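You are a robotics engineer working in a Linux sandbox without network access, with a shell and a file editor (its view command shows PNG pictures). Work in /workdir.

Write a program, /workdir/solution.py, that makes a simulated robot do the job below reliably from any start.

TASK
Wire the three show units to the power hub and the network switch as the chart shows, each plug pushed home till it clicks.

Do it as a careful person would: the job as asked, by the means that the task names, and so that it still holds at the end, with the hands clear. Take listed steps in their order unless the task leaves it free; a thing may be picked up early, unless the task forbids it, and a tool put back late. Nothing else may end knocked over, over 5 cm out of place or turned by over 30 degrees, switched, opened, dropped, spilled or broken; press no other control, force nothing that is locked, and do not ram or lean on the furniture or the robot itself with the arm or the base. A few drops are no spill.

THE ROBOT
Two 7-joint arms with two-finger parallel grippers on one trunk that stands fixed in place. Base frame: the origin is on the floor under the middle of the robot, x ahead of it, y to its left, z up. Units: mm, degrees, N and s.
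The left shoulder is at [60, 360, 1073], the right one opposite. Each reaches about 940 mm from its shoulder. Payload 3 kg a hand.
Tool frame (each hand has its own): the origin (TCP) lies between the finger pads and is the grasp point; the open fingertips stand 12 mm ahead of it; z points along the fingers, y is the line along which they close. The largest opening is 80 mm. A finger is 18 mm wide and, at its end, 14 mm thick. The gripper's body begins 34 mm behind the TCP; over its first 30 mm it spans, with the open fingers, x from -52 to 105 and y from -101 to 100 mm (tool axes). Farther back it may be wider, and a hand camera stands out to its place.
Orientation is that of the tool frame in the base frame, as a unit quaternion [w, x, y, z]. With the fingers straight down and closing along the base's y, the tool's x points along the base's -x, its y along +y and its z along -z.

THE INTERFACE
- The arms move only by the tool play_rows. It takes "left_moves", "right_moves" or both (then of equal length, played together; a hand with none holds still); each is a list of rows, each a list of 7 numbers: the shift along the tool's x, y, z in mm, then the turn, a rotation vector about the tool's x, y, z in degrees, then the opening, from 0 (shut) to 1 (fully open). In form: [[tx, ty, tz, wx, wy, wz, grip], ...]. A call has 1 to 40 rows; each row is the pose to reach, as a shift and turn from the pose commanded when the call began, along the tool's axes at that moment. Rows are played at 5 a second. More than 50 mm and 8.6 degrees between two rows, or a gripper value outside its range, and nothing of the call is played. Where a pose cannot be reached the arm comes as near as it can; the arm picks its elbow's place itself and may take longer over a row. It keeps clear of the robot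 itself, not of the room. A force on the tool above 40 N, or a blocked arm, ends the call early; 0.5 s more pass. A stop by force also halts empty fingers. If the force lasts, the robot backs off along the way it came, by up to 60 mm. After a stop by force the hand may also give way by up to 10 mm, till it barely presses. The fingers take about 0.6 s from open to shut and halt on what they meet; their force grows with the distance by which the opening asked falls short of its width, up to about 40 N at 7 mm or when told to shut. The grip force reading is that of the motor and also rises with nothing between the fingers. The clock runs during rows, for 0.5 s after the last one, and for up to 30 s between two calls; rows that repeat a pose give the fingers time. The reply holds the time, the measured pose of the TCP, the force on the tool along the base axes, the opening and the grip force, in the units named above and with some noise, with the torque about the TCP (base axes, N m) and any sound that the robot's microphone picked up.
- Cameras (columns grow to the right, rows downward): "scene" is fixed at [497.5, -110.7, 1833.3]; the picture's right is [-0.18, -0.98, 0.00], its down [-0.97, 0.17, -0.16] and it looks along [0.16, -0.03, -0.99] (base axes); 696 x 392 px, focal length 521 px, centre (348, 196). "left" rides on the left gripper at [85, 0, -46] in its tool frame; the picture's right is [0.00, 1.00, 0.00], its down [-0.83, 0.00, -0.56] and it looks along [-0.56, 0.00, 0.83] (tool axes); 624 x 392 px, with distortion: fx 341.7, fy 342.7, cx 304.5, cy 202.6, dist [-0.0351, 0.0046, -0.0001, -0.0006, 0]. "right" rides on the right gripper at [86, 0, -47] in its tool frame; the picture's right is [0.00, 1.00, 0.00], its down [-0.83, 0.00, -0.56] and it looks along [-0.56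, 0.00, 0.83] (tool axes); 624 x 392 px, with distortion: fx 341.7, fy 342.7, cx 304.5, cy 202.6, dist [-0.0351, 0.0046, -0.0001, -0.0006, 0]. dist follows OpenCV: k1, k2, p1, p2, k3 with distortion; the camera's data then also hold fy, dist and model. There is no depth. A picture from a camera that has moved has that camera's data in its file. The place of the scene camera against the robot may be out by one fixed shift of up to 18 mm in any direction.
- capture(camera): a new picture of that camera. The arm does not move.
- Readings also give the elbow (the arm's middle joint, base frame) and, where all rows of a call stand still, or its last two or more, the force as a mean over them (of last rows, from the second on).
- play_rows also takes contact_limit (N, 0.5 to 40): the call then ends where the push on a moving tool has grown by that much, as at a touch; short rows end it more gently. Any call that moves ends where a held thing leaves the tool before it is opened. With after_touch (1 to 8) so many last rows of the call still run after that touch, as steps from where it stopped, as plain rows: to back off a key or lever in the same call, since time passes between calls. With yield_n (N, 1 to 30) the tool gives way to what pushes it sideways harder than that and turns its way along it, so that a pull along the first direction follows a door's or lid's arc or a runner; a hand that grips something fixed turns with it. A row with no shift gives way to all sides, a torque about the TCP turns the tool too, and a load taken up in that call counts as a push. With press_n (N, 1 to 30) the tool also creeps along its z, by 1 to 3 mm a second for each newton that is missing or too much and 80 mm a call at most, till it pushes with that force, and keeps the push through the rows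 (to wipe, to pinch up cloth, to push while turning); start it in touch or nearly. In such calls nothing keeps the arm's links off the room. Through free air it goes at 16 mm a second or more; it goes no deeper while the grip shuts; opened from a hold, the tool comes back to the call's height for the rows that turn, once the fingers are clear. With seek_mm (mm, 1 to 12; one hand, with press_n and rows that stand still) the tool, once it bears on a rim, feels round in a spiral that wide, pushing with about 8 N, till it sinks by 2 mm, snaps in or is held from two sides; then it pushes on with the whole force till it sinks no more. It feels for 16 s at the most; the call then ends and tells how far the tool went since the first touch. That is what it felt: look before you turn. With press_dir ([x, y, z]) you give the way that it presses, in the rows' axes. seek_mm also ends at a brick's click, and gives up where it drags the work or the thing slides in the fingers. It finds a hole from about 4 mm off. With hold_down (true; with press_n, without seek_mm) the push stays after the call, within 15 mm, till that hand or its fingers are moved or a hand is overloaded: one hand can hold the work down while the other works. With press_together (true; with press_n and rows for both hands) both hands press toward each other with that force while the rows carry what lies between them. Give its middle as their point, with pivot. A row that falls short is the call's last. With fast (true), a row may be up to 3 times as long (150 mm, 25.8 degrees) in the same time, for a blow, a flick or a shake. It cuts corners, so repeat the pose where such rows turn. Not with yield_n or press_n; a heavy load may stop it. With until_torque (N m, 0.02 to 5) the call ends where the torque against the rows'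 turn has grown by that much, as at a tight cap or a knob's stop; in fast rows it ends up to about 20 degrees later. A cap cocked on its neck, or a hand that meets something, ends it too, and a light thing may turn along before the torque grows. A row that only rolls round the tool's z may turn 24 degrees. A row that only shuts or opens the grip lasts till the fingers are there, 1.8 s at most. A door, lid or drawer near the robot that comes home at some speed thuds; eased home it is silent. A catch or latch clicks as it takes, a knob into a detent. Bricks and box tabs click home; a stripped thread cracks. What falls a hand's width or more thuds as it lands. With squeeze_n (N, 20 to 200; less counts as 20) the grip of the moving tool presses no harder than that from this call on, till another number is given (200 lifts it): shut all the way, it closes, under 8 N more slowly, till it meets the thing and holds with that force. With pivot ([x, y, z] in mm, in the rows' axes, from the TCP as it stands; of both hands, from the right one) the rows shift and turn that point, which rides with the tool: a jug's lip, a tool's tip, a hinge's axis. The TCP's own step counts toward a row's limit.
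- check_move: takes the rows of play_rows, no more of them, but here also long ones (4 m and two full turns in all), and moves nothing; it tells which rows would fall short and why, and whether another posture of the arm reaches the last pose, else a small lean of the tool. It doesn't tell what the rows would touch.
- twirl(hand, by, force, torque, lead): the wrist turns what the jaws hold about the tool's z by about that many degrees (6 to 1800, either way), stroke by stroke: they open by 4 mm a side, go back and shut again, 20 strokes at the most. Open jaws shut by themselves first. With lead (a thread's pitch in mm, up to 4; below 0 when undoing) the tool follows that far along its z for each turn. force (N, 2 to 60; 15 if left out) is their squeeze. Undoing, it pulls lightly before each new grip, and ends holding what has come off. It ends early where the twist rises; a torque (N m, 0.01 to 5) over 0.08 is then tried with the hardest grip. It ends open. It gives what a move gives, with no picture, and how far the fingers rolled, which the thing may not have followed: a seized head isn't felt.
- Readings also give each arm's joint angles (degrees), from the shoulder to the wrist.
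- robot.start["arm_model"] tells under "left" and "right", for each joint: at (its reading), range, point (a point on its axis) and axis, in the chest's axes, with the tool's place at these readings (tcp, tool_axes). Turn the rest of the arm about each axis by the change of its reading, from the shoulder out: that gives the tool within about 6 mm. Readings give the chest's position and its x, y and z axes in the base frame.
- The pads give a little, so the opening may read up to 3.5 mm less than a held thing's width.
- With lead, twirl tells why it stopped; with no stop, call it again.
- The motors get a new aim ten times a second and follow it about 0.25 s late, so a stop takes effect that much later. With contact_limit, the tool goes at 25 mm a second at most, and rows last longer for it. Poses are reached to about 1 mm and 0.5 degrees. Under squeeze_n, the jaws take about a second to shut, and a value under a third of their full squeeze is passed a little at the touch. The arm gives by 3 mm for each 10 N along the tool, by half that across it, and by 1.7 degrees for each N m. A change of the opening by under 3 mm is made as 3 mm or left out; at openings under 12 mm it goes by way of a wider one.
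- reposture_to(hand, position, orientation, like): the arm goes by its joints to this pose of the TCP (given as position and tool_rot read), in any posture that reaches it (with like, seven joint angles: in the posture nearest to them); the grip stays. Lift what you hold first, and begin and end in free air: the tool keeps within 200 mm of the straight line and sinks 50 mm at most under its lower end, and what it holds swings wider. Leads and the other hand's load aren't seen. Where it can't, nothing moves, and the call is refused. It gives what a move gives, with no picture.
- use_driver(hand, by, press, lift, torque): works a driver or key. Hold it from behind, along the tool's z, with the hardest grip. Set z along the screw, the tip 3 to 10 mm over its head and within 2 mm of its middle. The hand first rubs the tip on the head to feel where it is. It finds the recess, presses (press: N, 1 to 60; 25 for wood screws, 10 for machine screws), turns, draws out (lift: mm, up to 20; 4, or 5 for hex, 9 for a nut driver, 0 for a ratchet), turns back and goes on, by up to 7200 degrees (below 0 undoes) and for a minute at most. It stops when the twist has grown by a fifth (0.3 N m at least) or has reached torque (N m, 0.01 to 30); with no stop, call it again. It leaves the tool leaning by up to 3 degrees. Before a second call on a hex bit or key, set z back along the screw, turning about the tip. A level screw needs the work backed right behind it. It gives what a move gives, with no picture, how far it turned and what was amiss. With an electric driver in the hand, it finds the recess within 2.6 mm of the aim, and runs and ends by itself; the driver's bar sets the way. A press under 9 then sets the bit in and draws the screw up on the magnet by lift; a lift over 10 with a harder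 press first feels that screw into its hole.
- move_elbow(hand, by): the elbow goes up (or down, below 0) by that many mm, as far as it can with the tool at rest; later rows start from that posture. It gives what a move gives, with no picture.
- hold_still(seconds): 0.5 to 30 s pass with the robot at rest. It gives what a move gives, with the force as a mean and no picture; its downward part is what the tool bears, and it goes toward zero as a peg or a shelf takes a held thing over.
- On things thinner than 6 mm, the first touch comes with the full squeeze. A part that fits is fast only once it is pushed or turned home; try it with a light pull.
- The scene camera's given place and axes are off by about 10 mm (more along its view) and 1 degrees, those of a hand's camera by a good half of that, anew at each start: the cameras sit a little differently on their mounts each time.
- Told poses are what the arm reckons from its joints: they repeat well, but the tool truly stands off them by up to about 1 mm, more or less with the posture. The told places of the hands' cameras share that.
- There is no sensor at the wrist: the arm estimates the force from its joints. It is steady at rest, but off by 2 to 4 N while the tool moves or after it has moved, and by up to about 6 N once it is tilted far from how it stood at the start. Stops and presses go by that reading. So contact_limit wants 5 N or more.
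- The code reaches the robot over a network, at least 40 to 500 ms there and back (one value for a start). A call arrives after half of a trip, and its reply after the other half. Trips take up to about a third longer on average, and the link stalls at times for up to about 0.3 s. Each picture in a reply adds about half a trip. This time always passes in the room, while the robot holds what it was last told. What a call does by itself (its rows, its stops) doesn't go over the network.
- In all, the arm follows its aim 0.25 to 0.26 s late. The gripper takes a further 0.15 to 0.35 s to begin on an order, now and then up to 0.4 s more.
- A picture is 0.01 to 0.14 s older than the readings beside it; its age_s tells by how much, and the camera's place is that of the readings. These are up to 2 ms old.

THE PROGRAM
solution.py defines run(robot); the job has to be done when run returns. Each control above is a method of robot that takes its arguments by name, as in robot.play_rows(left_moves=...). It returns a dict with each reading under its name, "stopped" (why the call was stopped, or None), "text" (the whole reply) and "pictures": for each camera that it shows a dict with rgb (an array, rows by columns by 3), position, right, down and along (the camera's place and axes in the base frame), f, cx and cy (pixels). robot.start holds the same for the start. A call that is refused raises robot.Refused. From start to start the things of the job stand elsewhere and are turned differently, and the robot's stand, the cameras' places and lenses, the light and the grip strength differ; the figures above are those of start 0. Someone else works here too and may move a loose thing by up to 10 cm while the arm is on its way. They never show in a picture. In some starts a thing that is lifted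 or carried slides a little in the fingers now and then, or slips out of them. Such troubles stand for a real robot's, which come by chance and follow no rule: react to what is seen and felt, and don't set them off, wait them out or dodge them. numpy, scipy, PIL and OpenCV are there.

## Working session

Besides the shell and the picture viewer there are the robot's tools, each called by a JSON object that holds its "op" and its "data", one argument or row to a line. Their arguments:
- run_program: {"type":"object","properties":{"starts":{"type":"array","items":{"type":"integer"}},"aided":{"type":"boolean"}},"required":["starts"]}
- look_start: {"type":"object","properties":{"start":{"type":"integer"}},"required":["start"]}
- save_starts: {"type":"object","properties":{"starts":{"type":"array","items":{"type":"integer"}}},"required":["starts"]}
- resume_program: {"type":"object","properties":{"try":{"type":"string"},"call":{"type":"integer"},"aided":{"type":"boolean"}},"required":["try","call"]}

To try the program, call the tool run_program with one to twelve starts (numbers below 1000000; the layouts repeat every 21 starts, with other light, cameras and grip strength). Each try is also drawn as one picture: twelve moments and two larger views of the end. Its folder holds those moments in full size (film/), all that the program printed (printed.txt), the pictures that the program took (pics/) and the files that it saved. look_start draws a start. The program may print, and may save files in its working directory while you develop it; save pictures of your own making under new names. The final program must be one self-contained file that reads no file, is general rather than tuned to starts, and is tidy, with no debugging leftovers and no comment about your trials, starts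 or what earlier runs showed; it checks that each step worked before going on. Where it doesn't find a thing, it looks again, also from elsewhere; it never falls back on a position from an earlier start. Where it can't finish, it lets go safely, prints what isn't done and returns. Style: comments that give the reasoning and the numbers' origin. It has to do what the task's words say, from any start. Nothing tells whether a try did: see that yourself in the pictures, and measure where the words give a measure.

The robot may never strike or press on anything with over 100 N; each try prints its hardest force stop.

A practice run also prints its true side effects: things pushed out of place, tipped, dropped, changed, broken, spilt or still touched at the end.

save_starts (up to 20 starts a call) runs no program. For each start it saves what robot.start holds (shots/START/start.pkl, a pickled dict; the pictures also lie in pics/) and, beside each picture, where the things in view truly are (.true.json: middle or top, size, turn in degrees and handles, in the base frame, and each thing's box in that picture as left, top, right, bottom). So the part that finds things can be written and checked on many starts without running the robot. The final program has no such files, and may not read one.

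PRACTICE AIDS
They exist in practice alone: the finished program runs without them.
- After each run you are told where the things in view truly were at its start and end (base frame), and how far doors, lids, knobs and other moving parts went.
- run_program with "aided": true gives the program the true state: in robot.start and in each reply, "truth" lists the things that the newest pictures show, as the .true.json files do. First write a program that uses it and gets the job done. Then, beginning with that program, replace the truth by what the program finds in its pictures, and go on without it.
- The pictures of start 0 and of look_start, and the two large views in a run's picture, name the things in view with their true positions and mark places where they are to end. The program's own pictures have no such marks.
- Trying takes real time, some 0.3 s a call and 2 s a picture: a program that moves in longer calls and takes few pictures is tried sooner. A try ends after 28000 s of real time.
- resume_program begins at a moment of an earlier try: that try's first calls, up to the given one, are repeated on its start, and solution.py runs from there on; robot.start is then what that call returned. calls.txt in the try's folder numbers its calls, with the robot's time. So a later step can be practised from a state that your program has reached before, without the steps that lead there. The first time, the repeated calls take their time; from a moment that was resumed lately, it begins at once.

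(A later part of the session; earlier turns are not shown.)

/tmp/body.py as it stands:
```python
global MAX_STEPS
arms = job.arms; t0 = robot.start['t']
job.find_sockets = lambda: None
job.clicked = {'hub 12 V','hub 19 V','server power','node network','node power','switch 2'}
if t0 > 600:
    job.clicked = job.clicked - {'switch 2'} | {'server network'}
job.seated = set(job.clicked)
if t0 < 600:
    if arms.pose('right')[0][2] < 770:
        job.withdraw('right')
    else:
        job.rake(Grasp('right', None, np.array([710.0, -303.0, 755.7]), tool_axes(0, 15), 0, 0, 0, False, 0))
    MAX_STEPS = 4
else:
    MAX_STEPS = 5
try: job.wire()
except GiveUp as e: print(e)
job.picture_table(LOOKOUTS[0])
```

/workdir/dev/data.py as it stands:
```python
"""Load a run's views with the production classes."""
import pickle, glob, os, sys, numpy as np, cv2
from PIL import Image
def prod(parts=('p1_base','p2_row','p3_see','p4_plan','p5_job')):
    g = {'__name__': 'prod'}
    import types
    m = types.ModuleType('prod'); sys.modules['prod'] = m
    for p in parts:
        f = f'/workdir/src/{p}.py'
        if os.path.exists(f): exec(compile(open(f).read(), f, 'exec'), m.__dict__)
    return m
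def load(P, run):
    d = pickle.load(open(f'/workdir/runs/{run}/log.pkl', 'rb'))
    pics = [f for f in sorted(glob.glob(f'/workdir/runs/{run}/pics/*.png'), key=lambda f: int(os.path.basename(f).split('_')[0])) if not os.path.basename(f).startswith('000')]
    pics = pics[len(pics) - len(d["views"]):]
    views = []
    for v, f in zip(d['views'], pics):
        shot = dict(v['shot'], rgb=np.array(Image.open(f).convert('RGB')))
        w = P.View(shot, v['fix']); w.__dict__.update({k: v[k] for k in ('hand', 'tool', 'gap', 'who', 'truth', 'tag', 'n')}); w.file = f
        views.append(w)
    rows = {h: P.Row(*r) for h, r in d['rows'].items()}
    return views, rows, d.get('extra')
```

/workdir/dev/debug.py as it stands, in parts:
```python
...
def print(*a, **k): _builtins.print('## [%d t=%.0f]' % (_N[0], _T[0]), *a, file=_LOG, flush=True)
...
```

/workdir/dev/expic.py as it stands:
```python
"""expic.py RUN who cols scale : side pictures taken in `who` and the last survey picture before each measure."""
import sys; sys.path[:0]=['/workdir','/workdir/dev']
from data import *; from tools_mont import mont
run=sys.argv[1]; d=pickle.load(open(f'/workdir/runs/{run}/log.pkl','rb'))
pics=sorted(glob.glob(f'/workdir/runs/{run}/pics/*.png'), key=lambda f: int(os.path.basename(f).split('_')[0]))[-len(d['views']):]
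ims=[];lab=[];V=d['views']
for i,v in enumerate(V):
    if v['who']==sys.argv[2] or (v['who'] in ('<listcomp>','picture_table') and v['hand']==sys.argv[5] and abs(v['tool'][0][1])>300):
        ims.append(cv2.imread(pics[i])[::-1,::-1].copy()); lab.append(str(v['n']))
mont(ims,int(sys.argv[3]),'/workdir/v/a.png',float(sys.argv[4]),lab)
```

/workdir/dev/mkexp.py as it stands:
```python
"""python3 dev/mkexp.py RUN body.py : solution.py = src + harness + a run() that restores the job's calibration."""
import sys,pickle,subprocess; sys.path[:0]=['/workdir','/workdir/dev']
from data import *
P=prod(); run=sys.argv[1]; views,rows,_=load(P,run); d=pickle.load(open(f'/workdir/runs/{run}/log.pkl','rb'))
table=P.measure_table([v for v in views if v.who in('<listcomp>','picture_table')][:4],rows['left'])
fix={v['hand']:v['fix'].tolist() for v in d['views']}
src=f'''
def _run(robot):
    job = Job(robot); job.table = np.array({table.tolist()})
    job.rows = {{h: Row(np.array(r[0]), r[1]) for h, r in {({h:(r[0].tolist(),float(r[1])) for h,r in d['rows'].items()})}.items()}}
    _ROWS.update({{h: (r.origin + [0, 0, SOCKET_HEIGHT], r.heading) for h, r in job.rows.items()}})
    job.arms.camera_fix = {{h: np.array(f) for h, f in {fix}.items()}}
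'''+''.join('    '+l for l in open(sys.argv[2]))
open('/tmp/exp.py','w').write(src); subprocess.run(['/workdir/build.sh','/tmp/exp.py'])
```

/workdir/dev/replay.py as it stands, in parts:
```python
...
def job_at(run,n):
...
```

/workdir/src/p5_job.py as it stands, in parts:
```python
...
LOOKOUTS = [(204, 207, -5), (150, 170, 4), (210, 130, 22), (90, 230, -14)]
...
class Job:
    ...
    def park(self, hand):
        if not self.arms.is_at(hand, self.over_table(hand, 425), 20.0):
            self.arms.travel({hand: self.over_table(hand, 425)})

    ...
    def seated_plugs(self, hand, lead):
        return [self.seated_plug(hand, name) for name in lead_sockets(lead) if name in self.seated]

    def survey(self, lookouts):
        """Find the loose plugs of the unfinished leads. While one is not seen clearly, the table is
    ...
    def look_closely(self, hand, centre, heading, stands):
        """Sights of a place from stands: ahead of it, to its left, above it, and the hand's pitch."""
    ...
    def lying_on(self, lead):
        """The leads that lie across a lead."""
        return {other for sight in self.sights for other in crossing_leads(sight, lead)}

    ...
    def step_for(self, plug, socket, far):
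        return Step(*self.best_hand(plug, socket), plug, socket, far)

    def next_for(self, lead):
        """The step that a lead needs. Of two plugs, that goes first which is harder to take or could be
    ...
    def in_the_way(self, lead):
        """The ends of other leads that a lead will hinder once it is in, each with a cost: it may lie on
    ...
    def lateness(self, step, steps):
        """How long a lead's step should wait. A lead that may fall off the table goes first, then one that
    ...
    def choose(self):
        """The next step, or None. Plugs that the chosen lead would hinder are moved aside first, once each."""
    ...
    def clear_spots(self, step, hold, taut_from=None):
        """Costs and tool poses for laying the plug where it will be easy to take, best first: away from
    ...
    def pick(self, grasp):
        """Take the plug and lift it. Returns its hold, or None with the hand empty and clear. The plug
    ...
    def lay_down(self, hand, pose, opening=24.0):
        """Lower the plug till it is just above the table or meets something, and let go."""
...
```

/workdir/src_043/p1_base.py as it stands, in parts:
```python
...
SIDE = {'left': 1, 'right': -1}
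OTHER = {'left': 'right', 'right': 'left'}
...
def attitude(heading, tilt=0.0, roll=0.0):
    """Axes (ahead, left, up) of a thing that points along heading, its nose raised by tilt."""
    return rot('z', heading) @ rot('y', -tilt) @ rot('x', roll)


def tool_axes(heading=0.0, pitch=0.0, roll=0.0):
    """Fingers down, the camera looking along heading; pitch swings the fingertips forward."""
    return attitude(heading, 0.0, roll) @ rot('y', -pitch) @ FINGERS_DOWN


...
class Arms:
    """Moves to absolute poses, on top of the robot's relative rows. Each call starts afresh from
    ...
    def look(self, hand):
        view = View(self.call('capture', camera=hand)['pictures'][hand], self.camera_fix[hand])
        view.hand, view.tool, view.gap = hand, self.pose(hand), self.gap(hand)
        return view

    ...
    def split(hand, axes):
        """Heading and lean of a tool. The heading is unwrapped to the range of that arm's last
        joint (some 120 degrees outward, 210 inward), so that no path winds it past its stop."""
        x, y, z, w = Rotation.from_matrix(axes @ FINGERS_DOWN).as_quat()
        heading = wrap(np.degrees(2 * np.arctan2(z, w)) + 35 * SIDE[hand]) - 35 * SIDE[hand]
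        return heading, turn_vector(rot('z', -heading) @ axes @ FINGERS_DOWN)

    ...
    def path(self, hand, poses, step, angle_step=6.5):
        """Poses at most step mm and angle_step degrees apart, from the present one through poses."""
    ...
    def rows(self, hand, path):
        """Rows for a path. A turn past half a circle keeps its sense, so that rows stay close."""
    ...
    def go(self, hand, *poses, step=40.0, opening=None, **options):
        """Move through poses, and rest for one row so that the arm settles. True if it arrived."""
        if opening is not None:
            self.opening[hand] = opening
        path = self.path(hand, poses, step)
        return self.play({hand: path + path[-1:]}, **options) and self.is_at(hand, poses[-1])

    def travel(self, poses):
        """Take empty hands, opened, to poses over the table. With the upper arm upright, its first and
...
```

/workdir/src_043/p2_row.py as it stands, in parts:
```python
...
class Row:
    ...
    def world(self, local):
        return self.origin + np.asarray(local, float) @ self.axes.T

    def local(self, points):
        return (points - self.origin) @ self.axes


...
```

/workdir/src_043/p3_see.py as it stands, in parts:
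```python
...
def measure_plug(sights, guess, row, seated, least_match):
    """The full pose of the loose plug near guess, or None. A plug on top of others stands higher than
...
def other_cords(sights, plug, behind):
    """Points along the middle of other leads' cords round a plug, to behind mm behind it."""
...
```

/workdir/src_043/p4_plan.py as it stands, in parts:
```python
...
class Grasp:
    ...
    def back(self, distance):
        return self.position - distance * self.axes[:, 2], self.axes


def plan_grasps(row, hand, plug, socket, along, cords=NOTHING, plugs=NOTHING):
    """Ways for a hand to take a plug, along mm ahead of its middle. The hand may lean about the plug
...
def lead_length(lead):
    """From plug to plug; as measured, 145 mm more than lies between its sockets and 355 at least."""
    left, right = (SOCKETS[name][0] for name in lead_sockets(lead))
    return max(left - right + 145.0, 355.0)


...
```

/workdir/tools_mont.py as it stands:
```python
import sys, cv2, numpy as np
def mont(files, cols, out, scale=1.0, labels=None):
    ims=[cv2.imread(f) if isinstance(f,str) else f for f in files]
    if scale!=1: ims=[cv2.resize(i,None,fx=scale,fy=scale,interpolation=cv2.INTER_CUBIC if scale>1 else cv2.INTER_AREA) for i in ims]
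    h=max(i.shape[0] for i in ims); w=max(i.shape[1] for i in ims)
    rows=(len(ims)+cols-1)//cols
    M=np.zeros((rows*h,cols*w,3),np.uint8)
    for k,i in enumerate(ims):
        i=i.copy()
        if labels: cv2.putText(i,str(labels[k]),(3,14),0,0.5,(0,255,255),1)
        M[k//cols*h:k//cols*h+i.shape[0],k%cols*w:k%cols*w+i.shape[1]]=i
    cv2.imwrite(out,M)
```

View /workdir/v/a.png

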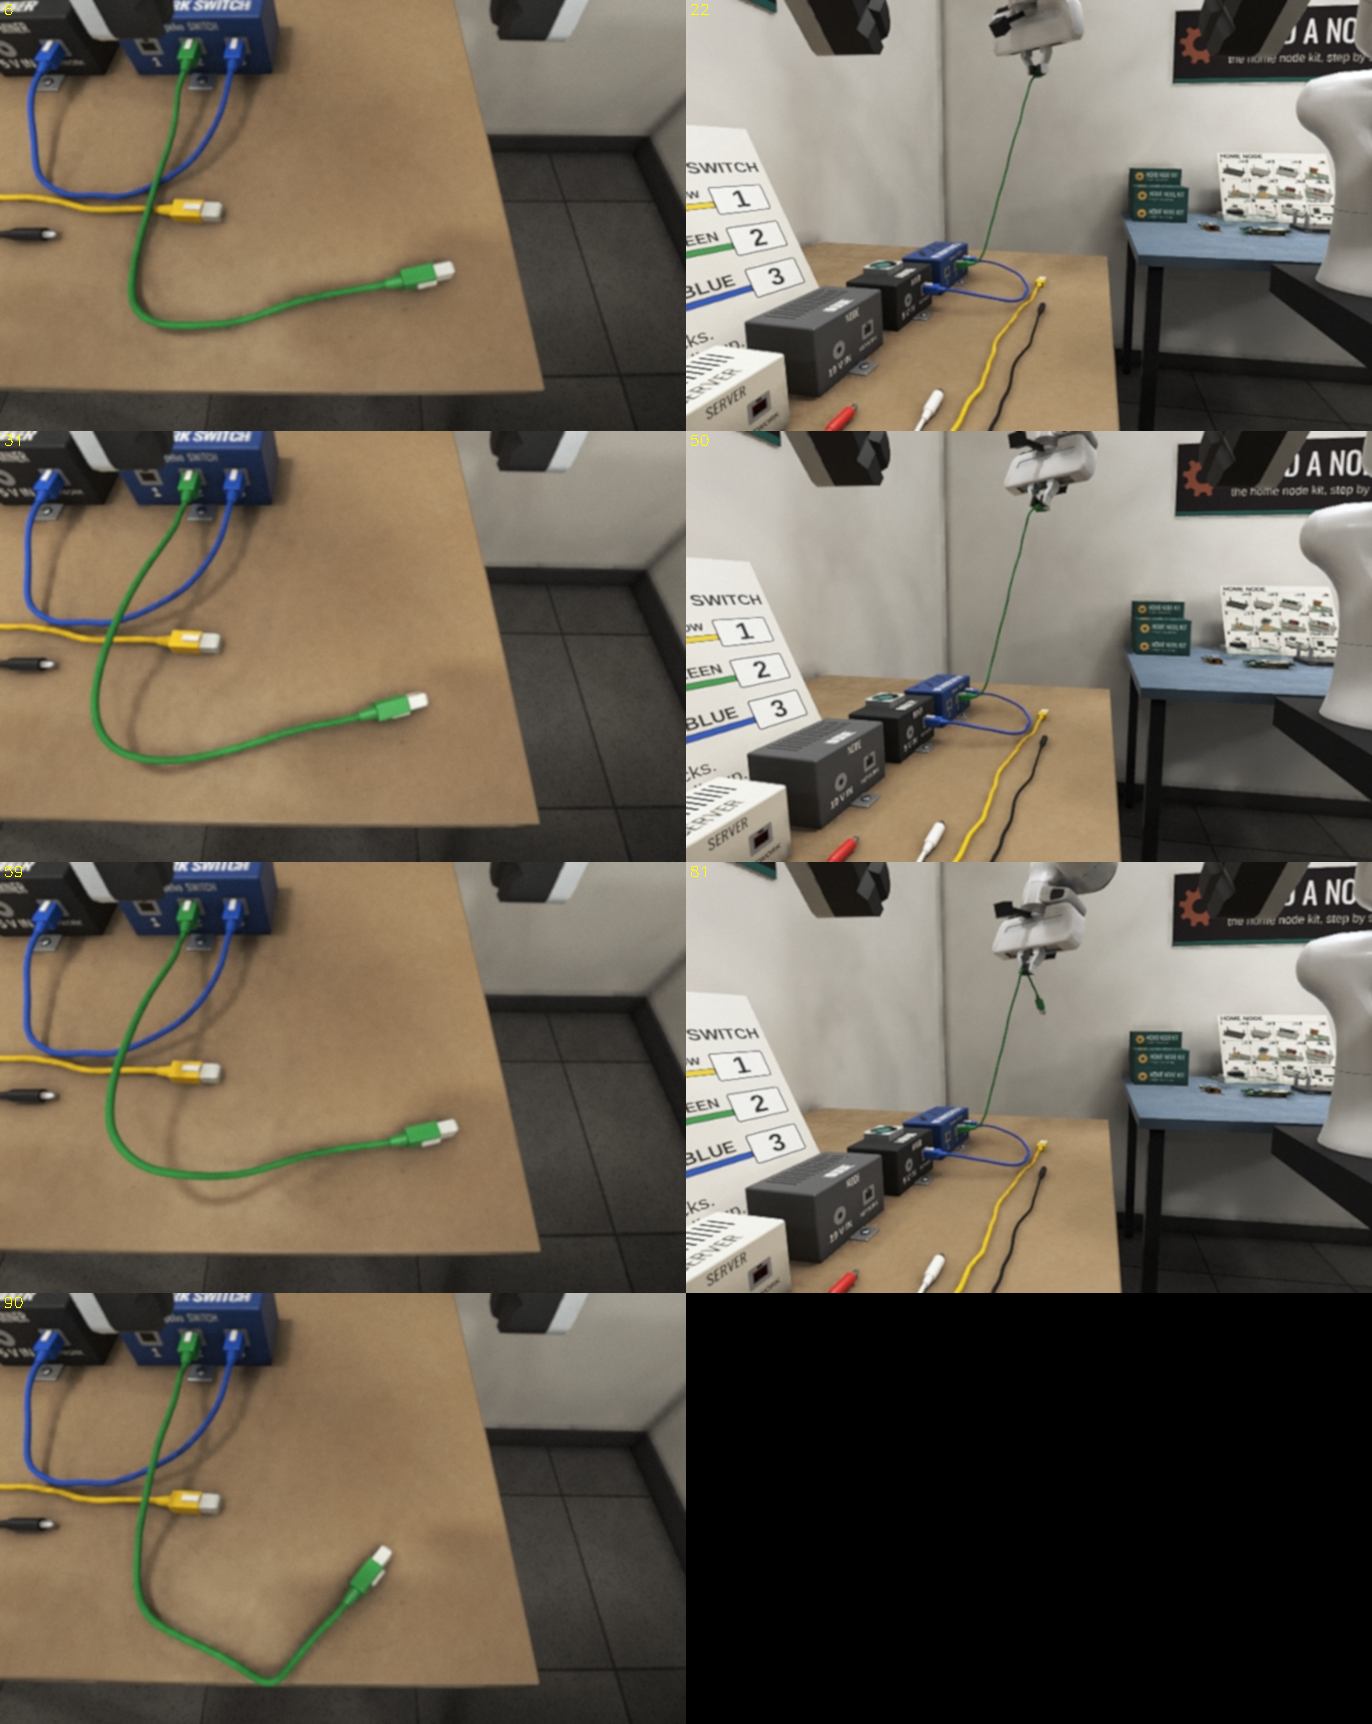

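```bash
cd /workdir && cat > /tmp/w2_lib.py <<'E'
arms = job.arms
def measure(lead):
    job.survey(LOOKOUTS[:1])
    if not job.loose[lead]: return None, None
    step = job.next_for(lead); hand, seen = step.hand, step.plug
    job.park(OTHER[hand])
    sights = job.look_closely(hand, seen.centre, seen.heading, [(-5, 55, 100, 12), (-5, -55, 100, 12), (55, 0, 85, -18)])
    step.plug = measure_plug(sights, seen, job.rows[hand], job.seated_plugs(hand, lead), 0.25)
    return step, sights
def wring(step, sights, end, taut=0):
    hand, plug, row = step.hand, step.plug, job.rows[step.hand]
    fixed = row.local(job.seated_plugs(hand, plug.lead)[0].centre)
    grasps = plan_grasps(row, hand, plug, None, -7, other_cords(sights, plug, 40))
    grasp = min(grasps, key=lambda g: g.cost); print('wring', end, taut, grasp)
    hold = job.pick(grasp)
    if hold is None: return
    top = lead_length(plug.lead) - 70
    heading = Arms.split(hand, grasp.axes)[0]
    def pose(h, height):
        return row.world([-85, fixed[1], height]) + 35 * attitude(h)[:, 0], tool_axes(h, 0)
    arms.go(hand, pose(heading, top - 20), step=20, contact_limit=14)
    if taut:
        arms.go(hand, pose(heading, top + 70), step=3, contact_limit=taut)
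        top = row.local(arms.pose(hand)[0])[2] - 4
    turning = [pose(h, top) for h in np.linspace(heading, end, 8)]
    arms.go(hand, *turning, step=20, contact_limit=14)
    arms.look(OTHER[hand])
    arms.go(hand, *turning[::-1], step=20, contact_limit=14)
    spots = job.clear_spots(step, hold)
    job.lay_down(hand, spots[0][1] if spots else grasp.back(0))
def side_view(hand):
    job.park = lambda h: arms.travel({h: (np.array([560., 400. * SIDE[h], 1000.]), tool_axes(-80 * SIDE[h], 55))})
E
cat /tmp/w2_lib.py > /tmp/body238.py; cat >> /tmp/body238.py <<'E'
job.clicked = {'miner network', 'switch 3', 'switch 2'}; job.seated = set(job.clicked); side_view('right')
for args in ((205, 0), (205, 4), (205, 4), (205, 4), None):
    step, sights = measure('green')
    if step is None or step.plug is None or abs(step.plug.roll) < 25 or args is None: break
    wring(step, sights, *args)
E
python3 dev/mkexp.py 043_start238 /tmp/body238.py
```

```text
(no output)
```

{"op": "resume_program", "data": {
  "try": "043_start238",
  "call": 138
}}

```text
start 238: the program ran to its end; ended at 637 s after 134 calls; force stops 0; side effects: none; picture: runs/046_start238/film.png
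truly, at the start (base frame, mm): red power lead middle [758.0, 311.0, 743.0]; red power plug middle [760.0, 489.0, 745.0], turned 0.0 degrees; red power plug middle [757.0, 133.0, 745.0], turned 180.0 degrees; blue network lead middle [681.0, -180.0, 743.0]; blue network plug middle [682.0, -359.0, 746.0], turned -180.0 degrees; blue network plug middle [681.0, 0.0, 746.0], turned 0.0 degrees; white power lead middle [676.0, 281.0, 743.0]; white power plug middle [690.0, 96.0, 745.0], turned -176.0 degrees; white power plug middle [662.0, 466.0, 745.0], turned 4.0 degrees; yellow network lead middle [658.0, -3.0, 743.0]; yellow network plug middle [653.0, 254.0, 746.0], turned 5.0 degrees; yellow network plug middle [647.0, -260.0, 746.0], turned 177.0 degrees; black power lead middle [625.0, 153.0, 742.0]; black power plug middle [623.0, 449.0, 745.0], turned 1.0 degrees; black power plug middle [628.0, -143.0, 745.0], turned -179.0 degrees; green network lead middle [790.0, -253.0, 745.0]
truly, at the end (base frame, mm): red power lead middle [758.0, 311.0, 743.0]; red power plug middle [760.0, 489.0, 745.0], turned 0.0 degrees; red power plug middle [757.0, 133.0, 745.0], turned 180.0 degrees; blue network lead middle [701.0, -193.0, 762.0]; blue network plug middle [789.0, -280.0, 775.0], turned -90.0 degrees; blue network plug middle [789.0, -114.0, 775.0], turned -90.0 degrees; white power lead middle [676.0, 281.0, 743.0]; white power plug middle [690.0, 96.0, 745.0], turned -176.0 degrees; white power plug middle [662.0, 466.0, 745.0], turned 4.0 degrees; yellow network lead middle [659.0, -3.0, 743.0]; yellow network plug middle [653.0, 254.0, 746.0], turned 5.0 degrees; black power lead middle [625.0, 153.0, 742.0]; black power plug middle [623.0, 449.0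, 745.0], turned 1.0 degrees; green network lead middle [602.0, -154.0, 750.0]; green network plug middle [704.0, -274.0, 757.0], turned 69.0 degrees; green network plug middle [584.0, 23.0, 750.0], turned -27.0 degrees
```

```bash
cd /workdir; grep "measured\|wring\|heard" runs/046_start238/log.txt | cut -c1-190; python3 dev/expic.py 046_start238 wring 2 1.0 right
```

```text
## [13 t=270] measured green[594.6 -427.4 747.7] h-79 t3.0 r88 m0.79
## [13 t=270] wring 205 0 right [592.9 -419.0 754.2] h-79 p13 r0 w11.5 q4.9 move c10.2
19 wring right {'contact_limit': 14} t 294.7 [720.5, -275.0, 1062.3] F [-1.3, -1.3, -1.4] gap 12.1  Jr58,40,-68,38,64
20 wring right {'contact_limit': 14} t 301.0 [727.6, -209.4, 1081.5] F [0.0, -0.5, -1.0] gap 12.1  Jr46,31,-43,21,-65
21 wring right {'contact_limit': 14} t 306.6 [682.9, -255.6, 1080.9] F [-0.3, 0.0, -0.1] gap 12.1  Jr35,16,-28,8,-201
22 pic left wring
23 wring right {'contact_limit': 14} t 312.4 [730.5, -211.2, 1082.3] F [-1.9, -0.3, -0.6] gap 12.1  Jr45,31,-43,22,-60
24 wring right {'contact_limit': 14} t 317.9 [720.3, -274.1, 1081.8] F [-1.2, 0.5, 0.5] gap 12.1  Jr58,39,-68,36,66
## [42 t=358] measured green[602.8 -407.1 747.7] h-37 t-1.0 r160 m0.86
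## [42 t=358] wring 205 4 right [596.5 -401.9 755.2] h-36 p9 r-4 w14.0 q4.5 move c10.6
48 wring right {'contact_limit': 14} t 383.3 [741.6, -261.5, 1062.4] F [-0.6, -1.2, -0.7] gap 13.3  Jr50,39,-58,33,26
49 wring right {'contact_limit': 4} t 389.2 [742.1, -260.9, 1139.1] F [-1.2, -1.6, -3.9] gap 13.3  Jr48,37,-59,32,28
50 wring right {'contact_limit': 4} t 390.8 [742.1, -260.8, 1151.5] F [0.5, -0.5, -4.0] gap 13.3  Jr46,38,-59,31,29
51 wring right {'contact_limit': 14} t 396.5 [704.2, -207.3, 1148.4] F [-0.9, 0.4, -0.2] gap 13.3 ['heard: pop'] Jr42,22,-36,14,-102
52 wring right {'contact_limit': 14} t 400.7 [682.6, -255.0, 1147.0] F [-2.9, 0.3, -0.3] gap 13.3  Jr35,15,-30,7,-200
53 pic left wring
54 wring right {'contact_limit': 14} t 406.5 [730.5, -209.4, 1147.9] F [-2.3, -0.2, 0.0] gap 13.3  Jr43,30,-43,20,-60
55 wring right {'contact_limit': 14} t 410.7 [741.2, -261.0, 1147.2] F [-0.9, 0.2, -0.1] gap 13.3  Jr47,37,-59,31,29
## [73 t=455] measured green[593.5 -386.8 750.5] h-107 t7.5 r-129 m0.87
## [73 t=455] wring 205 4 right [597.6 -380.9 757.5] h-109 p-0 r-16 w11.5 q3.8 move c12.8
79 wring right {'contact_limit': 14} t 478.1 [702.9, -274.1, 1061.7] F [-1.0, -1.1, -0.1] gap 12.1  Jr63,40,-73,40,93
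80 wring right {'contact_limit': 4} t 483.9 [702.1, -273.3, 1139.1] F [-1.7, -0.2, -2.1] gap 12.1  Jr62,37,-75,36,96
81 wring right {'contact_limit': 4} t 485.4 [702.7, -273.1, 1151.3] F [-1.4, -0.8, -2.0] gap 12.1  Jr62,37,-75,35,96
82 wring right {'contact_limit': 14} t 491.2 [734.8, -214.3, 1148.6] F [-1.3, -0.3, -0.6] gap 11.7  Jr42,31,-43,21,-50
83 wring right {'contact_limit': 14} t 496.8 [682.6, -255.1, 1146.3] F [-1.8, 0.5, 0.1] gap 11.7  Jr33,14,-26,6,-199
84 pic left wring
85 wring right {'contact_limit': 14} t 502.6 [737.4, -217.5, 1148.0] F [-1.7, 0.7, -0.7] gap 11.7  Jr43,33,-45,22,-45
86 wring right {'contact_limit': 14} t 508.1 [701.3, -272.7, 1146.5] F [-1.6, -0.6, -0.6] gap 11.7  Jr62,36,-75,35,96
## [105 t=555] measured green[761.6 -194.5 758.1] h162 t-27.6 r-112 m0.44
## [105 t=555] wring 205 4 right [765.2 -196.7 768.0] h164 p-18 r-7 w11.5 q5.0 move c10.5
111 wring right {'contact_limit': 14} t 577.0 [680.1, -229.9, 1061.3] F [-0.7, 0.8, -0.5] gap 11.7  Jr25,16,-15,4,-155
112 wring right {'contact_limit': 4} t 582.7 [680.8, -230.7, 1137.2] F [-0.9, -0.7, -1.9] gap 11.7  Jr24,14,-14,4,-155
113 wring right {'contact_limit': 4} t 584.5 [679.8, -230.7, 1151.3] F [-0.9, 0.4, -0.7] gap 11.7  Jr24,14,-14,4,-155
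114 wring right {'contact_limit': 14} t 586.9 [682.8, -254.8, 1147.7] F [-1.1, 0.0, -1.0] gap 11.7  Jr19,13,-11,3,-197
115 pic left wring
116 wring right {'contact_limit': 14} t 589.3 [680.7, -230.0, 1146.9] F [-1.2, -0.8, -0.9] gap 11.7  Jr26,14,-16,4,-155
## [134 t=637] measured green[583.7 23.6 749.5] h129 t11.9 r-86 m0.76
```

View /workdir/v/a.png

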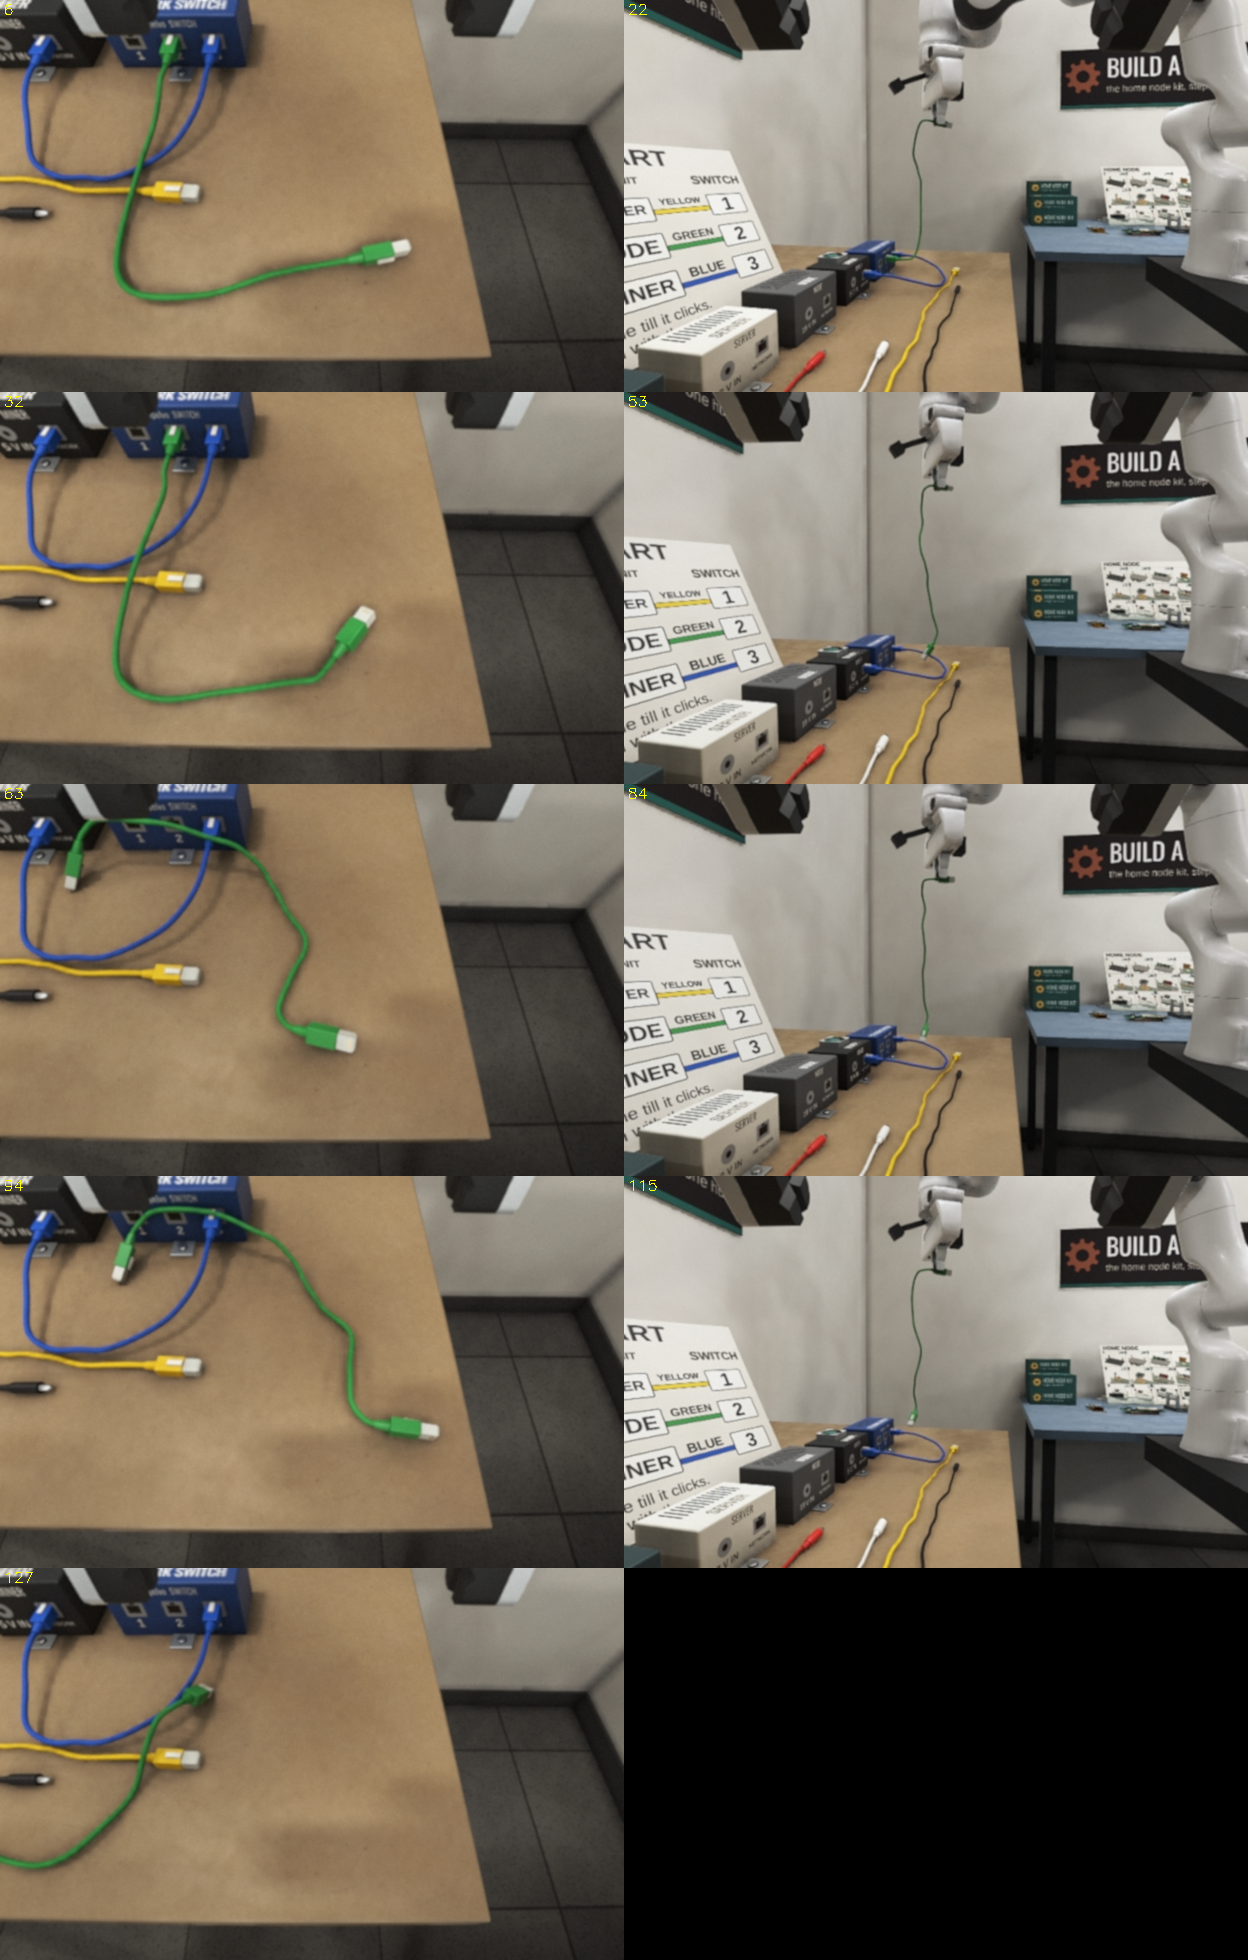

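```bash
cd /workdir && python3 dev/steps.py $(ls runs | grep -E "^(015|016|017|019|024|036|043)_") 2>/dev/null | awk '/^==/{run=$2} /(yellow|green|blue)\[/{ if (match($0,/\| z[0-9.]+ t[-0-9.]+ r-?[0-9]+/)) { s=substr($0,RSTART,RLENGTH); n=split(s,a," "); r=substr(a[4],2)+0; if (r<0) r=-r; if (r>=22 && run!="043_start234" && run!="043_start238" && run!="019_start175") print run, $0 } }' | cut -c1-175
```

```text
015_start106  185 R yellow[646 -250 745] h-84 m0.44 -> switch 1 | z748.9 t2.0 r22 m0.64 | p6 r0 w14.0 q2.9 D c1.7 gap13.3 SNAP
015_start106  371 L blue[735 94 745] h65 m0.31 -> miner network | z746.1 t-0.2 r91 m0.79 | p4 r-11 w11.5 q-2.7 move c16.7 gap10.0 turn_over
015_start106  400 R blue[661 156 745] h113 m0.64 -> miner network ASIDE | z752.9 t-5.6 r-29 m0.83 | p4 r-16 w14.0 q5.0 D c0.6 gap13.3 lay_down
015_start111  188 R yellow[779 -253 746] h-61 m0.35 -> switch 1 | z745.5 t1.3 r-85 m0.66 | p15 r0 w0.0 q0.0 rake c2.3 rake
015_start111  217 R yellow[705 -260 746] h-86 m0.43 -> switch 1 | z746.5 t0.8 r-89 m0.75 | p1 r11 w11.5 q1.8 move c11.7 gap11.9 turn_over
015_start114  313 R blue[898 -146 744] h-107 m0.26 -> miner network | z821.2 t-68.8 r144 m0.55 | p19 r-0 w0.0 q-3.0 rake c3.7 rake
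015_start114  397 R blue[618 -86 744] h75 m0.65 -> miner network | z750.4 t-10.6 r-33 m0.84 | p-1 r-16 w14.0 q5.0 D c1.0 gap13.1 SNAP
016_start109  386 R blue[688 -469 744] h-77 m0.66 -> switch 3 | z748.0 t-1.1 r-23 m0.88 | p9 r-8 w14.0 q3.3 D c0.6 gap13.1 nosnap nosnap lay_down
016_start113  328 R yellow[670 -203 744] h-99 m0.51 -> switch 1 | z749.1 t-4.3 r26 m0.64 | p6 r11 w14.0 q3.9 D c0.6 gap13.1 SNAP
016_start123  162 R blue[580 -438 745] h-91 m0.31 -> switch 3 | z746.9 t0.0 r-90 m0.83 | p10 r-0 w11.5 q5.0 move c10.0 gap12.2 turn_over thud
016_start135  239 R blue[897 -110 745] h-99 m0.26 -> miner network | z800.5 t-37.0 r151 m0.57 | p10 r0 w4.4 q5.0 move c11.2 gap0.0
016_start135  276 R blue[898 -107 745] h-100 m0.26 -> miner network | z805.4 t-8.4 r-139 m0.59 | p10 r-0 w4.4 q5.0 move c13.6 gap3.2 turn_over
016_start135  303 R blue[707 -373 745] h-97 m0.53 -> switch 3 | z747.0 t0.3 r-89 m0.84 | p0 r8 w11.5 q4.2 move c10.7 gap11.9 turn_over
016_start135  326 R blue[776 -363 745] h-63 m0.55 -> switch 3 | z747.2 t0.1 r-87 m0.85 | p-16 r16 w11.5 q-0.7 move c13.8 gap11.5 turn_over
016_start135  397 R blue[707 -393 745] h-92 m0.53 -> switch 3 | z747.7 t-0.3 r-89 m0.83 | p-0 r0 w11.5 q5.0 move c10.4 gap12.2 turn_over
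016_start135  515 R blue[717 -396 745] h-84 m0.53 -> switch 3 | z747.2 t0.0 r-88 m0.85 | p0 r-0 w11.5 q5.0 move c10.4 gap11.9 turn_over
016_start135  564 R blue[713 -432 745] h-89 m0.61 -> switch 3 | z749.1 t-1.8 r25 m0.85 | p8 r11 w14.0 q4.1 D c0.5 gap13.0 SNAP
017_start151  532 R blue[639 -441 744] h-83 m0.58 -> switch 3 | z748.1 t-1.3 r-34 m0.85 | p3 r-14 w14.0 q3.0 D c1.9 gap13.0 SNAP
017_start152  134 R green[678 -3 745] h34 m0.47 -> node network | z747.8 t0.3 r-78 m0.79 | p0 r4 w11.5 q3.6 move c10.6 gap11.8 turn_over
017_start153  138 L yellow[698 249 745] h96 m0.31 -> server network ASIDE | z745.8 t1.3 r89 m0.71 | p5 r-4 w11.5 q4.0 move c10.4 gap12.1 turn_over
017_start153  405 L yellow[689 163 745] h-44 m0.51 -> server network | z747.7 t-1.4 r-33 m0.71 | p3 r-11 w14.0 q3.9 D c1.8 gap13.2 SNAP
019_start155  280 R blue[655 -407 745] h-88 m0.57 -> switch 3 | z749.9 t-0.4 r43 m0.85 | p4 r16 w14.0 q3.4 D c2.9 gap12.8 SNAP
019_start165   43 R blue[578 -438 745] h-93 m0.26 -> switch 3 | z747.2 t-0.0 r-89 m0.80 | p10 r-0 w11.5 q5.0 move c10.0 gap12.0 turn_over
019_start165  113 R green[686 -153 745] h23 m0.32 -> node network | z748.2 t-2.9 r-79 m0.75 | p7 r4 w11.5 q3.6 move c10.2 gap0.0 FORCE:pick
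024_start192  355 L yellow[612 217 745] h110 m0.52 -> server network | z749.1 t-10.9 r-33 m0.70 | p-1 r-16 w14.0 q4.7 D c2.0 gap13.3 SNAP
024_start195  138 L yellow[697 249 744] h96 m0.33 -> server network ASIDE | z746.1 t1.5 r93 m0.70 | p5 r-4 w11.5 q4.9 move c10.4 gap12.1 turn_over
024_start197  317 L yellow[600 182 744] h116 m0.40 -> server network | z745.8 t-0.4 r92 m0.70 | p10 r-0 w11.5 q3.9 move c12.6 gap12.2 turn_over
024_start197  346 R yellow[691 -272 744] h-90 m0.31 -> switch 1 | z749.4 t-1.5 r-77 m0.64 | p9 r0 w11.5 q3.6 move c11.0 gap11.9 turn_over
024_start197  371 R yellow[704 -343 744] h-90 m0.41 -> switch 1 | z750.6 t-12.0 r-90 m0.72 | p-2 r8 w11.5 q5.0 move c10.3 gap12.1 turn_over
024_start207   43 R blue[580 -438 744] h-93 m0.31 -> switch 3 | z746.7 t0.3 r-90 m0.82 | p10 r-0 w11.5 q5.0 move c10.0 gap12.2 turn_over
036_start216   91 L yellow[695 250 744] h98 m0.32 -> server network ASIDE | z745.9 t1.3 r91 m0.70 | p1 r-4 w11.5 q5.0 move c10.6 gap12.2 turn_over
036_start219  474 R green[778 -251 743] h-46 m0.33 -> switch 2 cinf | z745.7 t2.5 r96 m0.64 | p19 r16 w11.5 q-1.7 move c13.8 gap12.8
036_start219  500 R green[780 -263 743] h-43 m0.34 -> switch 2 cinf | z745.7 t2.3 r98 m0.64 | p15 r0 w0.0 q0.0 rake c1.4 rake
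036_start219  530 R green[785 -252 743] h-50 m0.39 -> switch 2 cinf | z748.4 t2.1 r39 m0.68 | p22 r-0 w4.4 q2.7 move c14.5 gap3.5 lay_down
036_start219  594 R green[654 -319 743] h-93 m0.49 -> switch 2 DRAG | z747.5 t-1.6 r27 m0.77 | p8 r11 w14.0 q3.2 D c0.9 gap13.1 draw_out thud SNAP
036_start228   43 R blue[711 -121 745] h44 m0.46 -> miner network ASIDE | z748.7 t1.1 r90 m0.83 | p11 r-0 w11.5 q3.9 move c10.2 gap12.0 turn_over
043_start237  138 L yellow[695 250 744] h96 m0.32 -> server network ASIDE | z745.6 t1.4 r92 m0.68 | p5 r-4 w11.5 q4.4 move c10.4 gap12.0 turn_over
043_start237  279 R yellow[660 -265 744] h-104 m0.45 -> switch 1 | z749.3 t-3.1 r33 m0.69 | p1 r14 w14.0 q3.2 D c2.5 gap13.2 SNAP
043_start249   43 R blue[579 -440 746] h-89 m0.37 -> switch 3 | z747.3 t0.7 r-88 m0.82 | p11 r-0 w11.5 q5.0 move c10.0 gap12.0 turn_over
```

```bash
cd /workdir && cat dev/replay.py; cat dev/plans.py | head -30; cd dev && python3 - <<'E'
import sys; sys.path[:0]=['/workdir','/workdir/dev']
from replay import *
for run,n in (('043_start238',43),('043_start234',233),('043_start234',279),('043_start234',327)):
    P,job=job_at(run,n) if isinstance(job_at(run,n),tuple) else (None,job_at(run,n))
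    steps=[job.next_for(l) for l,p in job.loose.items() if p]
    row=job.rows['left']
    print('==',run,n)
    for s in steps:
        print(s.plug.lead, s.socket, row.local(s.plug.centre).round(), None if s.far is None else row.local(s.far).round(), 'drag' if s.drag else '', 'cost %.1f late %.1f'%(s.cost, job.lateness(s,steps)), 'on', job.lying_on(s.plug.lead), 'way', [(c,e[1]) for c,e in job.in_the_way(s.plug.lead)])
E
```

```text
"""Rebuild a Job at one of a run's steps from its stored pictures."""
import sys,re; sys.path[:0]=['/workdir','/workdir/dev']
from data import *
np.set_printoptions(precision=1,suppress=True)
P=prod(); P.print=lambda *a:None
def _f(x): return '[' + ' '.join('%.1f' % v for v in x) + ']'
P.Plug.__repr__ = lambda p: '%s%s h%.0f t%.1f r%.0f m%.2f' % (p.lead, _f(p.centre), p.heading, p.tilt, p.roll, p.match)
def _lean(axes):
    h = P.Arms.split('left', axes)[0]; z = P.attitude(h).T @ axes[:, 2]; return 'h%.0f p%.0f r%.0f' % (P.wrap(h), np.degrees(np.arctan2(z[0], -z[2])), np.degrees(np.arcsin(z[1])))
P.Grasp.__repr__ = lambda g: '%s %s %s w%.1f q%.1f %s c%.1f' % (g.hand, _f(g.position), _lean(g.axes), g.width, g.depth, 'DIRECT' if g.direct else 'move' if g.width else 'rake', g.cost)
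P.Step.__repr__ = lambda s: '%s %r -> %s%s c%.1f' % (s.hand, s.plug, s.socket, ' DRAG' * s.drag + ' ASIDE' * s.aside, s.cost)
_cache={}
def steps_of(run):
    out=[]; seated=set(); cur=None
    for l in open(f'/workdir/runs/{run}/log.txt'):
        m=re.match(r'## \[(\d+) t=\d+\] step (\w+) (\w+)\[(.*?)\] h(\S+) .*?-> (.*?)( DRAG)?( ASIDE)? c',l)
        if m:
            cur=dict(n=int(m[1]),hand=m[2],lead=m[3],centre=np.array(m[4].split(),float),heading=float(m[5]),socket=m[6],drag=bool(m[7]),seated=set(seated)); out.append(cur)
        elif cur and (' press ' in l or 'push_home' in l) and 'heard: snap' in l: seated.add(cur['socket'])
        elif l.startswith('##') and 'unseated' in l: seated.discard(l.split('unseated ')[1].strip())
    return out
class FakeArms:
    def can_reach(s,*a): return True
def job_at(run,n):
    if run not in _cache: _cache.clear(); _cache[run]=load(P,run)
    views,rows,_=_cache[run]
    S=steps_of(run); st=next(s for s in S if s['n']>=n); n=st['n']; nxt=min([s['n'] for s in S if s['n']>n]+[1e9])
    J=P.Job.__new__(P.Job); arms=P.Arms; P.Arms=lambda r:FakeArms(); P.Job.__init__(J,None); P.Arms=arms
    J.rows=rows; J.seated=set(st['seated'])
    first=[v for v in views if v.who in('<listcomp>','picture_table')][:4]; J.table=P.measure_table(first,rows['left'])
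    O=[]
    for v in reversed([v for v in views if v.n<=n]):
        if v.who not in('<listcomp>','picture_table'): break
        O.insert(0,v)
    batches=[O[i:i+4] for i in range(0,len(O),4)]
    def picture_table(k):
        b=batches.pop(0) if batches else []
        return [P.Sight(v,rows[v.hand],J.table) for v in b]
    J.picture_table=picture_table
    close=[v for v in views if n<v.n<nxt and v.who=='look_closely']
    def look_closely(hand,centre,heading,stands):
        r=[P.Sight(v,rows[v.hand],J.table) for v in close[:len(stands)]]; del close[:len(stands)]; return r
    J.look_closely=look_closely; J.close=close
    J.survey(P.LOOKOUTS[:2])
    plug=P.Plug(st['lead'],st['centre'],st['heading'])
    return J,P.Step(0,st['hand'],plug,st['socket'],None,st['drag'])
def draw(sight,pts,col,im=None):
    im=sight.view.rgb[...,::-1].copy() if im is None else im
    for p in sight.view.project(np.asarray(pts).reshape(-1,3)): cv2.circle(im,(int(p[0]),int(p[1])),1,col,-1)
    return im
"""plans.py RUN : the plan view of each survey of a run (first four sights of each)."""
from replay import *
from tools_mont import mont
ims=[];lab=[]
for a in sys.argv[1:]:
    run,*rng=a.split(':'); lo,hi=map(int,rng[0].split('-')) if rng else (0,1e9)
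    views,rows,_=load(P,run); row=rows['left']; G=[]; prev=None
    for v in views:
        if v.who in('<listcomp>','picture_table'):
            if prev is None or v.n-prev>2: G.append([])
            G[-1].append(v); prev=v.n
    for O in G:
        if not lo<=O[0].n<=hi: continue
        O=O[:4]; k=1.5
        xs=np.arange(30,-310,-k); ys=np.arange(550,-550,-k); cells=P.grid(xs,ys,[3]).reshape(len(xs),len(ys),3); pts=row.world(cells)
        best=np.argmin([np.where(v.shows(pts),np.linalg.norm(pts-v.origin,axis=-1),1e5) for v in O],axis=0)
        ims.append(np.choose(best[...,None],[v.sample(v.rgb,pts) for v in O])[...,::-1].copy()); lab.append(f'{run[4:]} {O[0].n}')
mont(ims,2,'/workdir/v/a.png',1,lab)Traceback (most recent call last):
  File "<stdin>", line 5, in <module>
AttributeError: 'Step' object has no attribute 'loose'
```

```bash
cd /workdir/dev && cat > why.py <<'E'
"""why.py RUN:n ... : the candidates at a step and their lateness."""
from replay import *
for a in sys.argv[1:]:
    run,n=a.split(':'); job,_=job_at(run,int(n))
    steps=[job.next_for(l) for l,p in job.loose.items() if p]; row=job.rows['left']
    print('==',run,n)
    for s in steps:
        print(s.plug.lead, s.socket, row.local(s.plug.centre).round()[:2], None if s.far is None else row.local(s.far).round()[:2], 'drag' if s.drag else '', 'cost %.1f late %.1f'%(s.cost, job.lateness(s,steps)), 'on', job.lying_on(s.plug.lead), 'way', [(c,e[1],round(job.step_for(*e).cost,1)) for c,e in job.in_the_way(s.plug.lead)])
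    print('  ->', job.choose())
E
python3 why.py 043_start238:43 043_start238:91 043_start234:43 043_start234:233 043_start234:327; python3 plans.py 043_start234:30-360
```

```text
== 043_start238 43
yellow switch 1 [-152. -311.] [-148.  204.]  cost 0.2 late 39.4 on set() way [(np.float64(2.5), 'miner network', np.float64(0.2)), (np.float64(8.0), 'server power', inf), (np.float64(2.5), 'node power', np.float64(0.0))]
green switch 2 [  15. -510.] [-27. -98.] drag cost 0.2 late 19.1 on {'black'} way [(np.float64(2.5), 'miner network', np.float64(0.2))]
blue miner network [-118.  -51.] [-117. -411.]  cost 0.2 late 9.6 on set() way []
red hub 12 V [-41. 438.] [-44.  84.] drag cost 0.0 late 14.4 on set() way [(np.float64(10.5), 'server network', np.float64(0.0))]
white hub 19 V [-139.  415.] [-110.   47.]  cost 0.0 late 21.3 on set() way []
black miner power [-173. -192.] [-178.  397.]  cost 0.3 late 71.0 on set() way [(np.float64(2.5), 'server network', np.float64(0.0)), (np.float64(2.5), 'node network', inf), (np.float64(10.5), 'miner network', np.float64(0.2)), (np.float64(8.0), 'hub 12 V', np.float64(0.0)), (np.float64(8.0), 'hub 19 V', np.float64(0.0))]
  -> right blue[681.3 -0.9 745.0] h87 t0.0 r0 m0.69 -> miner network c0.2
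== 043_start238 91
yellow switch 1 [-152. -311.] [-148.  204.]  cost 0.2 late 37.1 on set() way [(np.float64(8.0), 'server power', inf), (np.float64(2.5), 'node power', np.float64(0.0))]
green switch 2 [  15. -509.] [-26. -97.] drag cost 0.2 late 0.7 on set() way []
red hub 12 V [-42. 437.] [-45.  85.] drag cost 0.0 late 14.1 on set() way [(np.float64(10.5), 'server network', np.float64(0.0))]
white hub 19 V [-139.  415.] [-110.   48.]  cost 0.0 late 21.3 on set() way []
black miner power [-173. -191.] [-178.  398.]  cost 0.3 late 60.5 on set() way [(np.float64(2.5), 'server network', np.float64(0.0)), (np.float64(2.5), 'node network', inf), (np.float64(8.0), 'hub 12 V', np.float64(0.0)), (np.float64(8.0), 'hub 19 V', np.float64(0.0))]
  -> right green[814.2 -459.0 745.0] h-78 t0.0 r0 m0.53 -> switch 2 DRAG c0.2
== 043_start234 43
yellow switch 1 [-128. -250.] [-152.  264.]  cost 0.2 late 35.7 on set() way [(np.float64(8.0), 'server power', inf), (np.float64(2.5), 'node power', np.float64(0.0))]
green node network [-63.  18.] [ -68. -398.]  cost 4.9 late 8.7 on set() way [(np.float64(2.5), 'switch 1', np.float64(0.2))]
blue miner network [-211.  -21.] [-143. -372.]  cost 0.2 late 14.0 on set() way [(np.float64(2.5), 'switch 1', np.float64(0.2))]
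red hub 12 V [-49. 437.] [-41.  85.] drag cost 0.0 late 14.0 on set() way [(np.float64(10.5), 'server network', np.float64(0.0))]
white hub 19 V [-95. 408.] [-126.   42.]  cost 0.2 late 23.4 on set() way [(np.float64(2.5), 'node network', np.float64(4.9))]
black miner power [-191. -256.] [-183.  330.]  cost 0.2 late 52.7 on {'blue'} way [(np.float64(8.0), 'hub 12 V', np.float64(0.0)), (np.float64(8.0), 'hub 19 V', np.float64(0.2)), (np.float64(2.5), 'node power', np.float64(0.0))]
  -> right yellow[670.7 -198.8 745.2] h-86 t0.0 r0 m0.56 -> switch 1 ASIDE c0.2
== 043_start234 233
yellow server network [-226.  195.] [-179. -316.]  cost 0.0 late 14.9 on set() way []
blue miner network [-211.  -21.] [-143. -373.]  cost 0.2 late 19.8 on {'yellow'} way []
black miner power [-191. -255.] [-183.  331.]  cost 0.2 late 13.4 on set() way []
  -> right black[607.1 -204.3 745.2] h-92 t0.0 r0 m0.75 -> miner power c0.2
== 043_start234 327
blue miner network [-151.   29.] [-151. -328.]  cost 0.2 late 11.9 on {'black'} way []
  -> right blue[647.9 79.5 745.2] h107 t0.0 r0 m0.82 -> miner network c0.2
```

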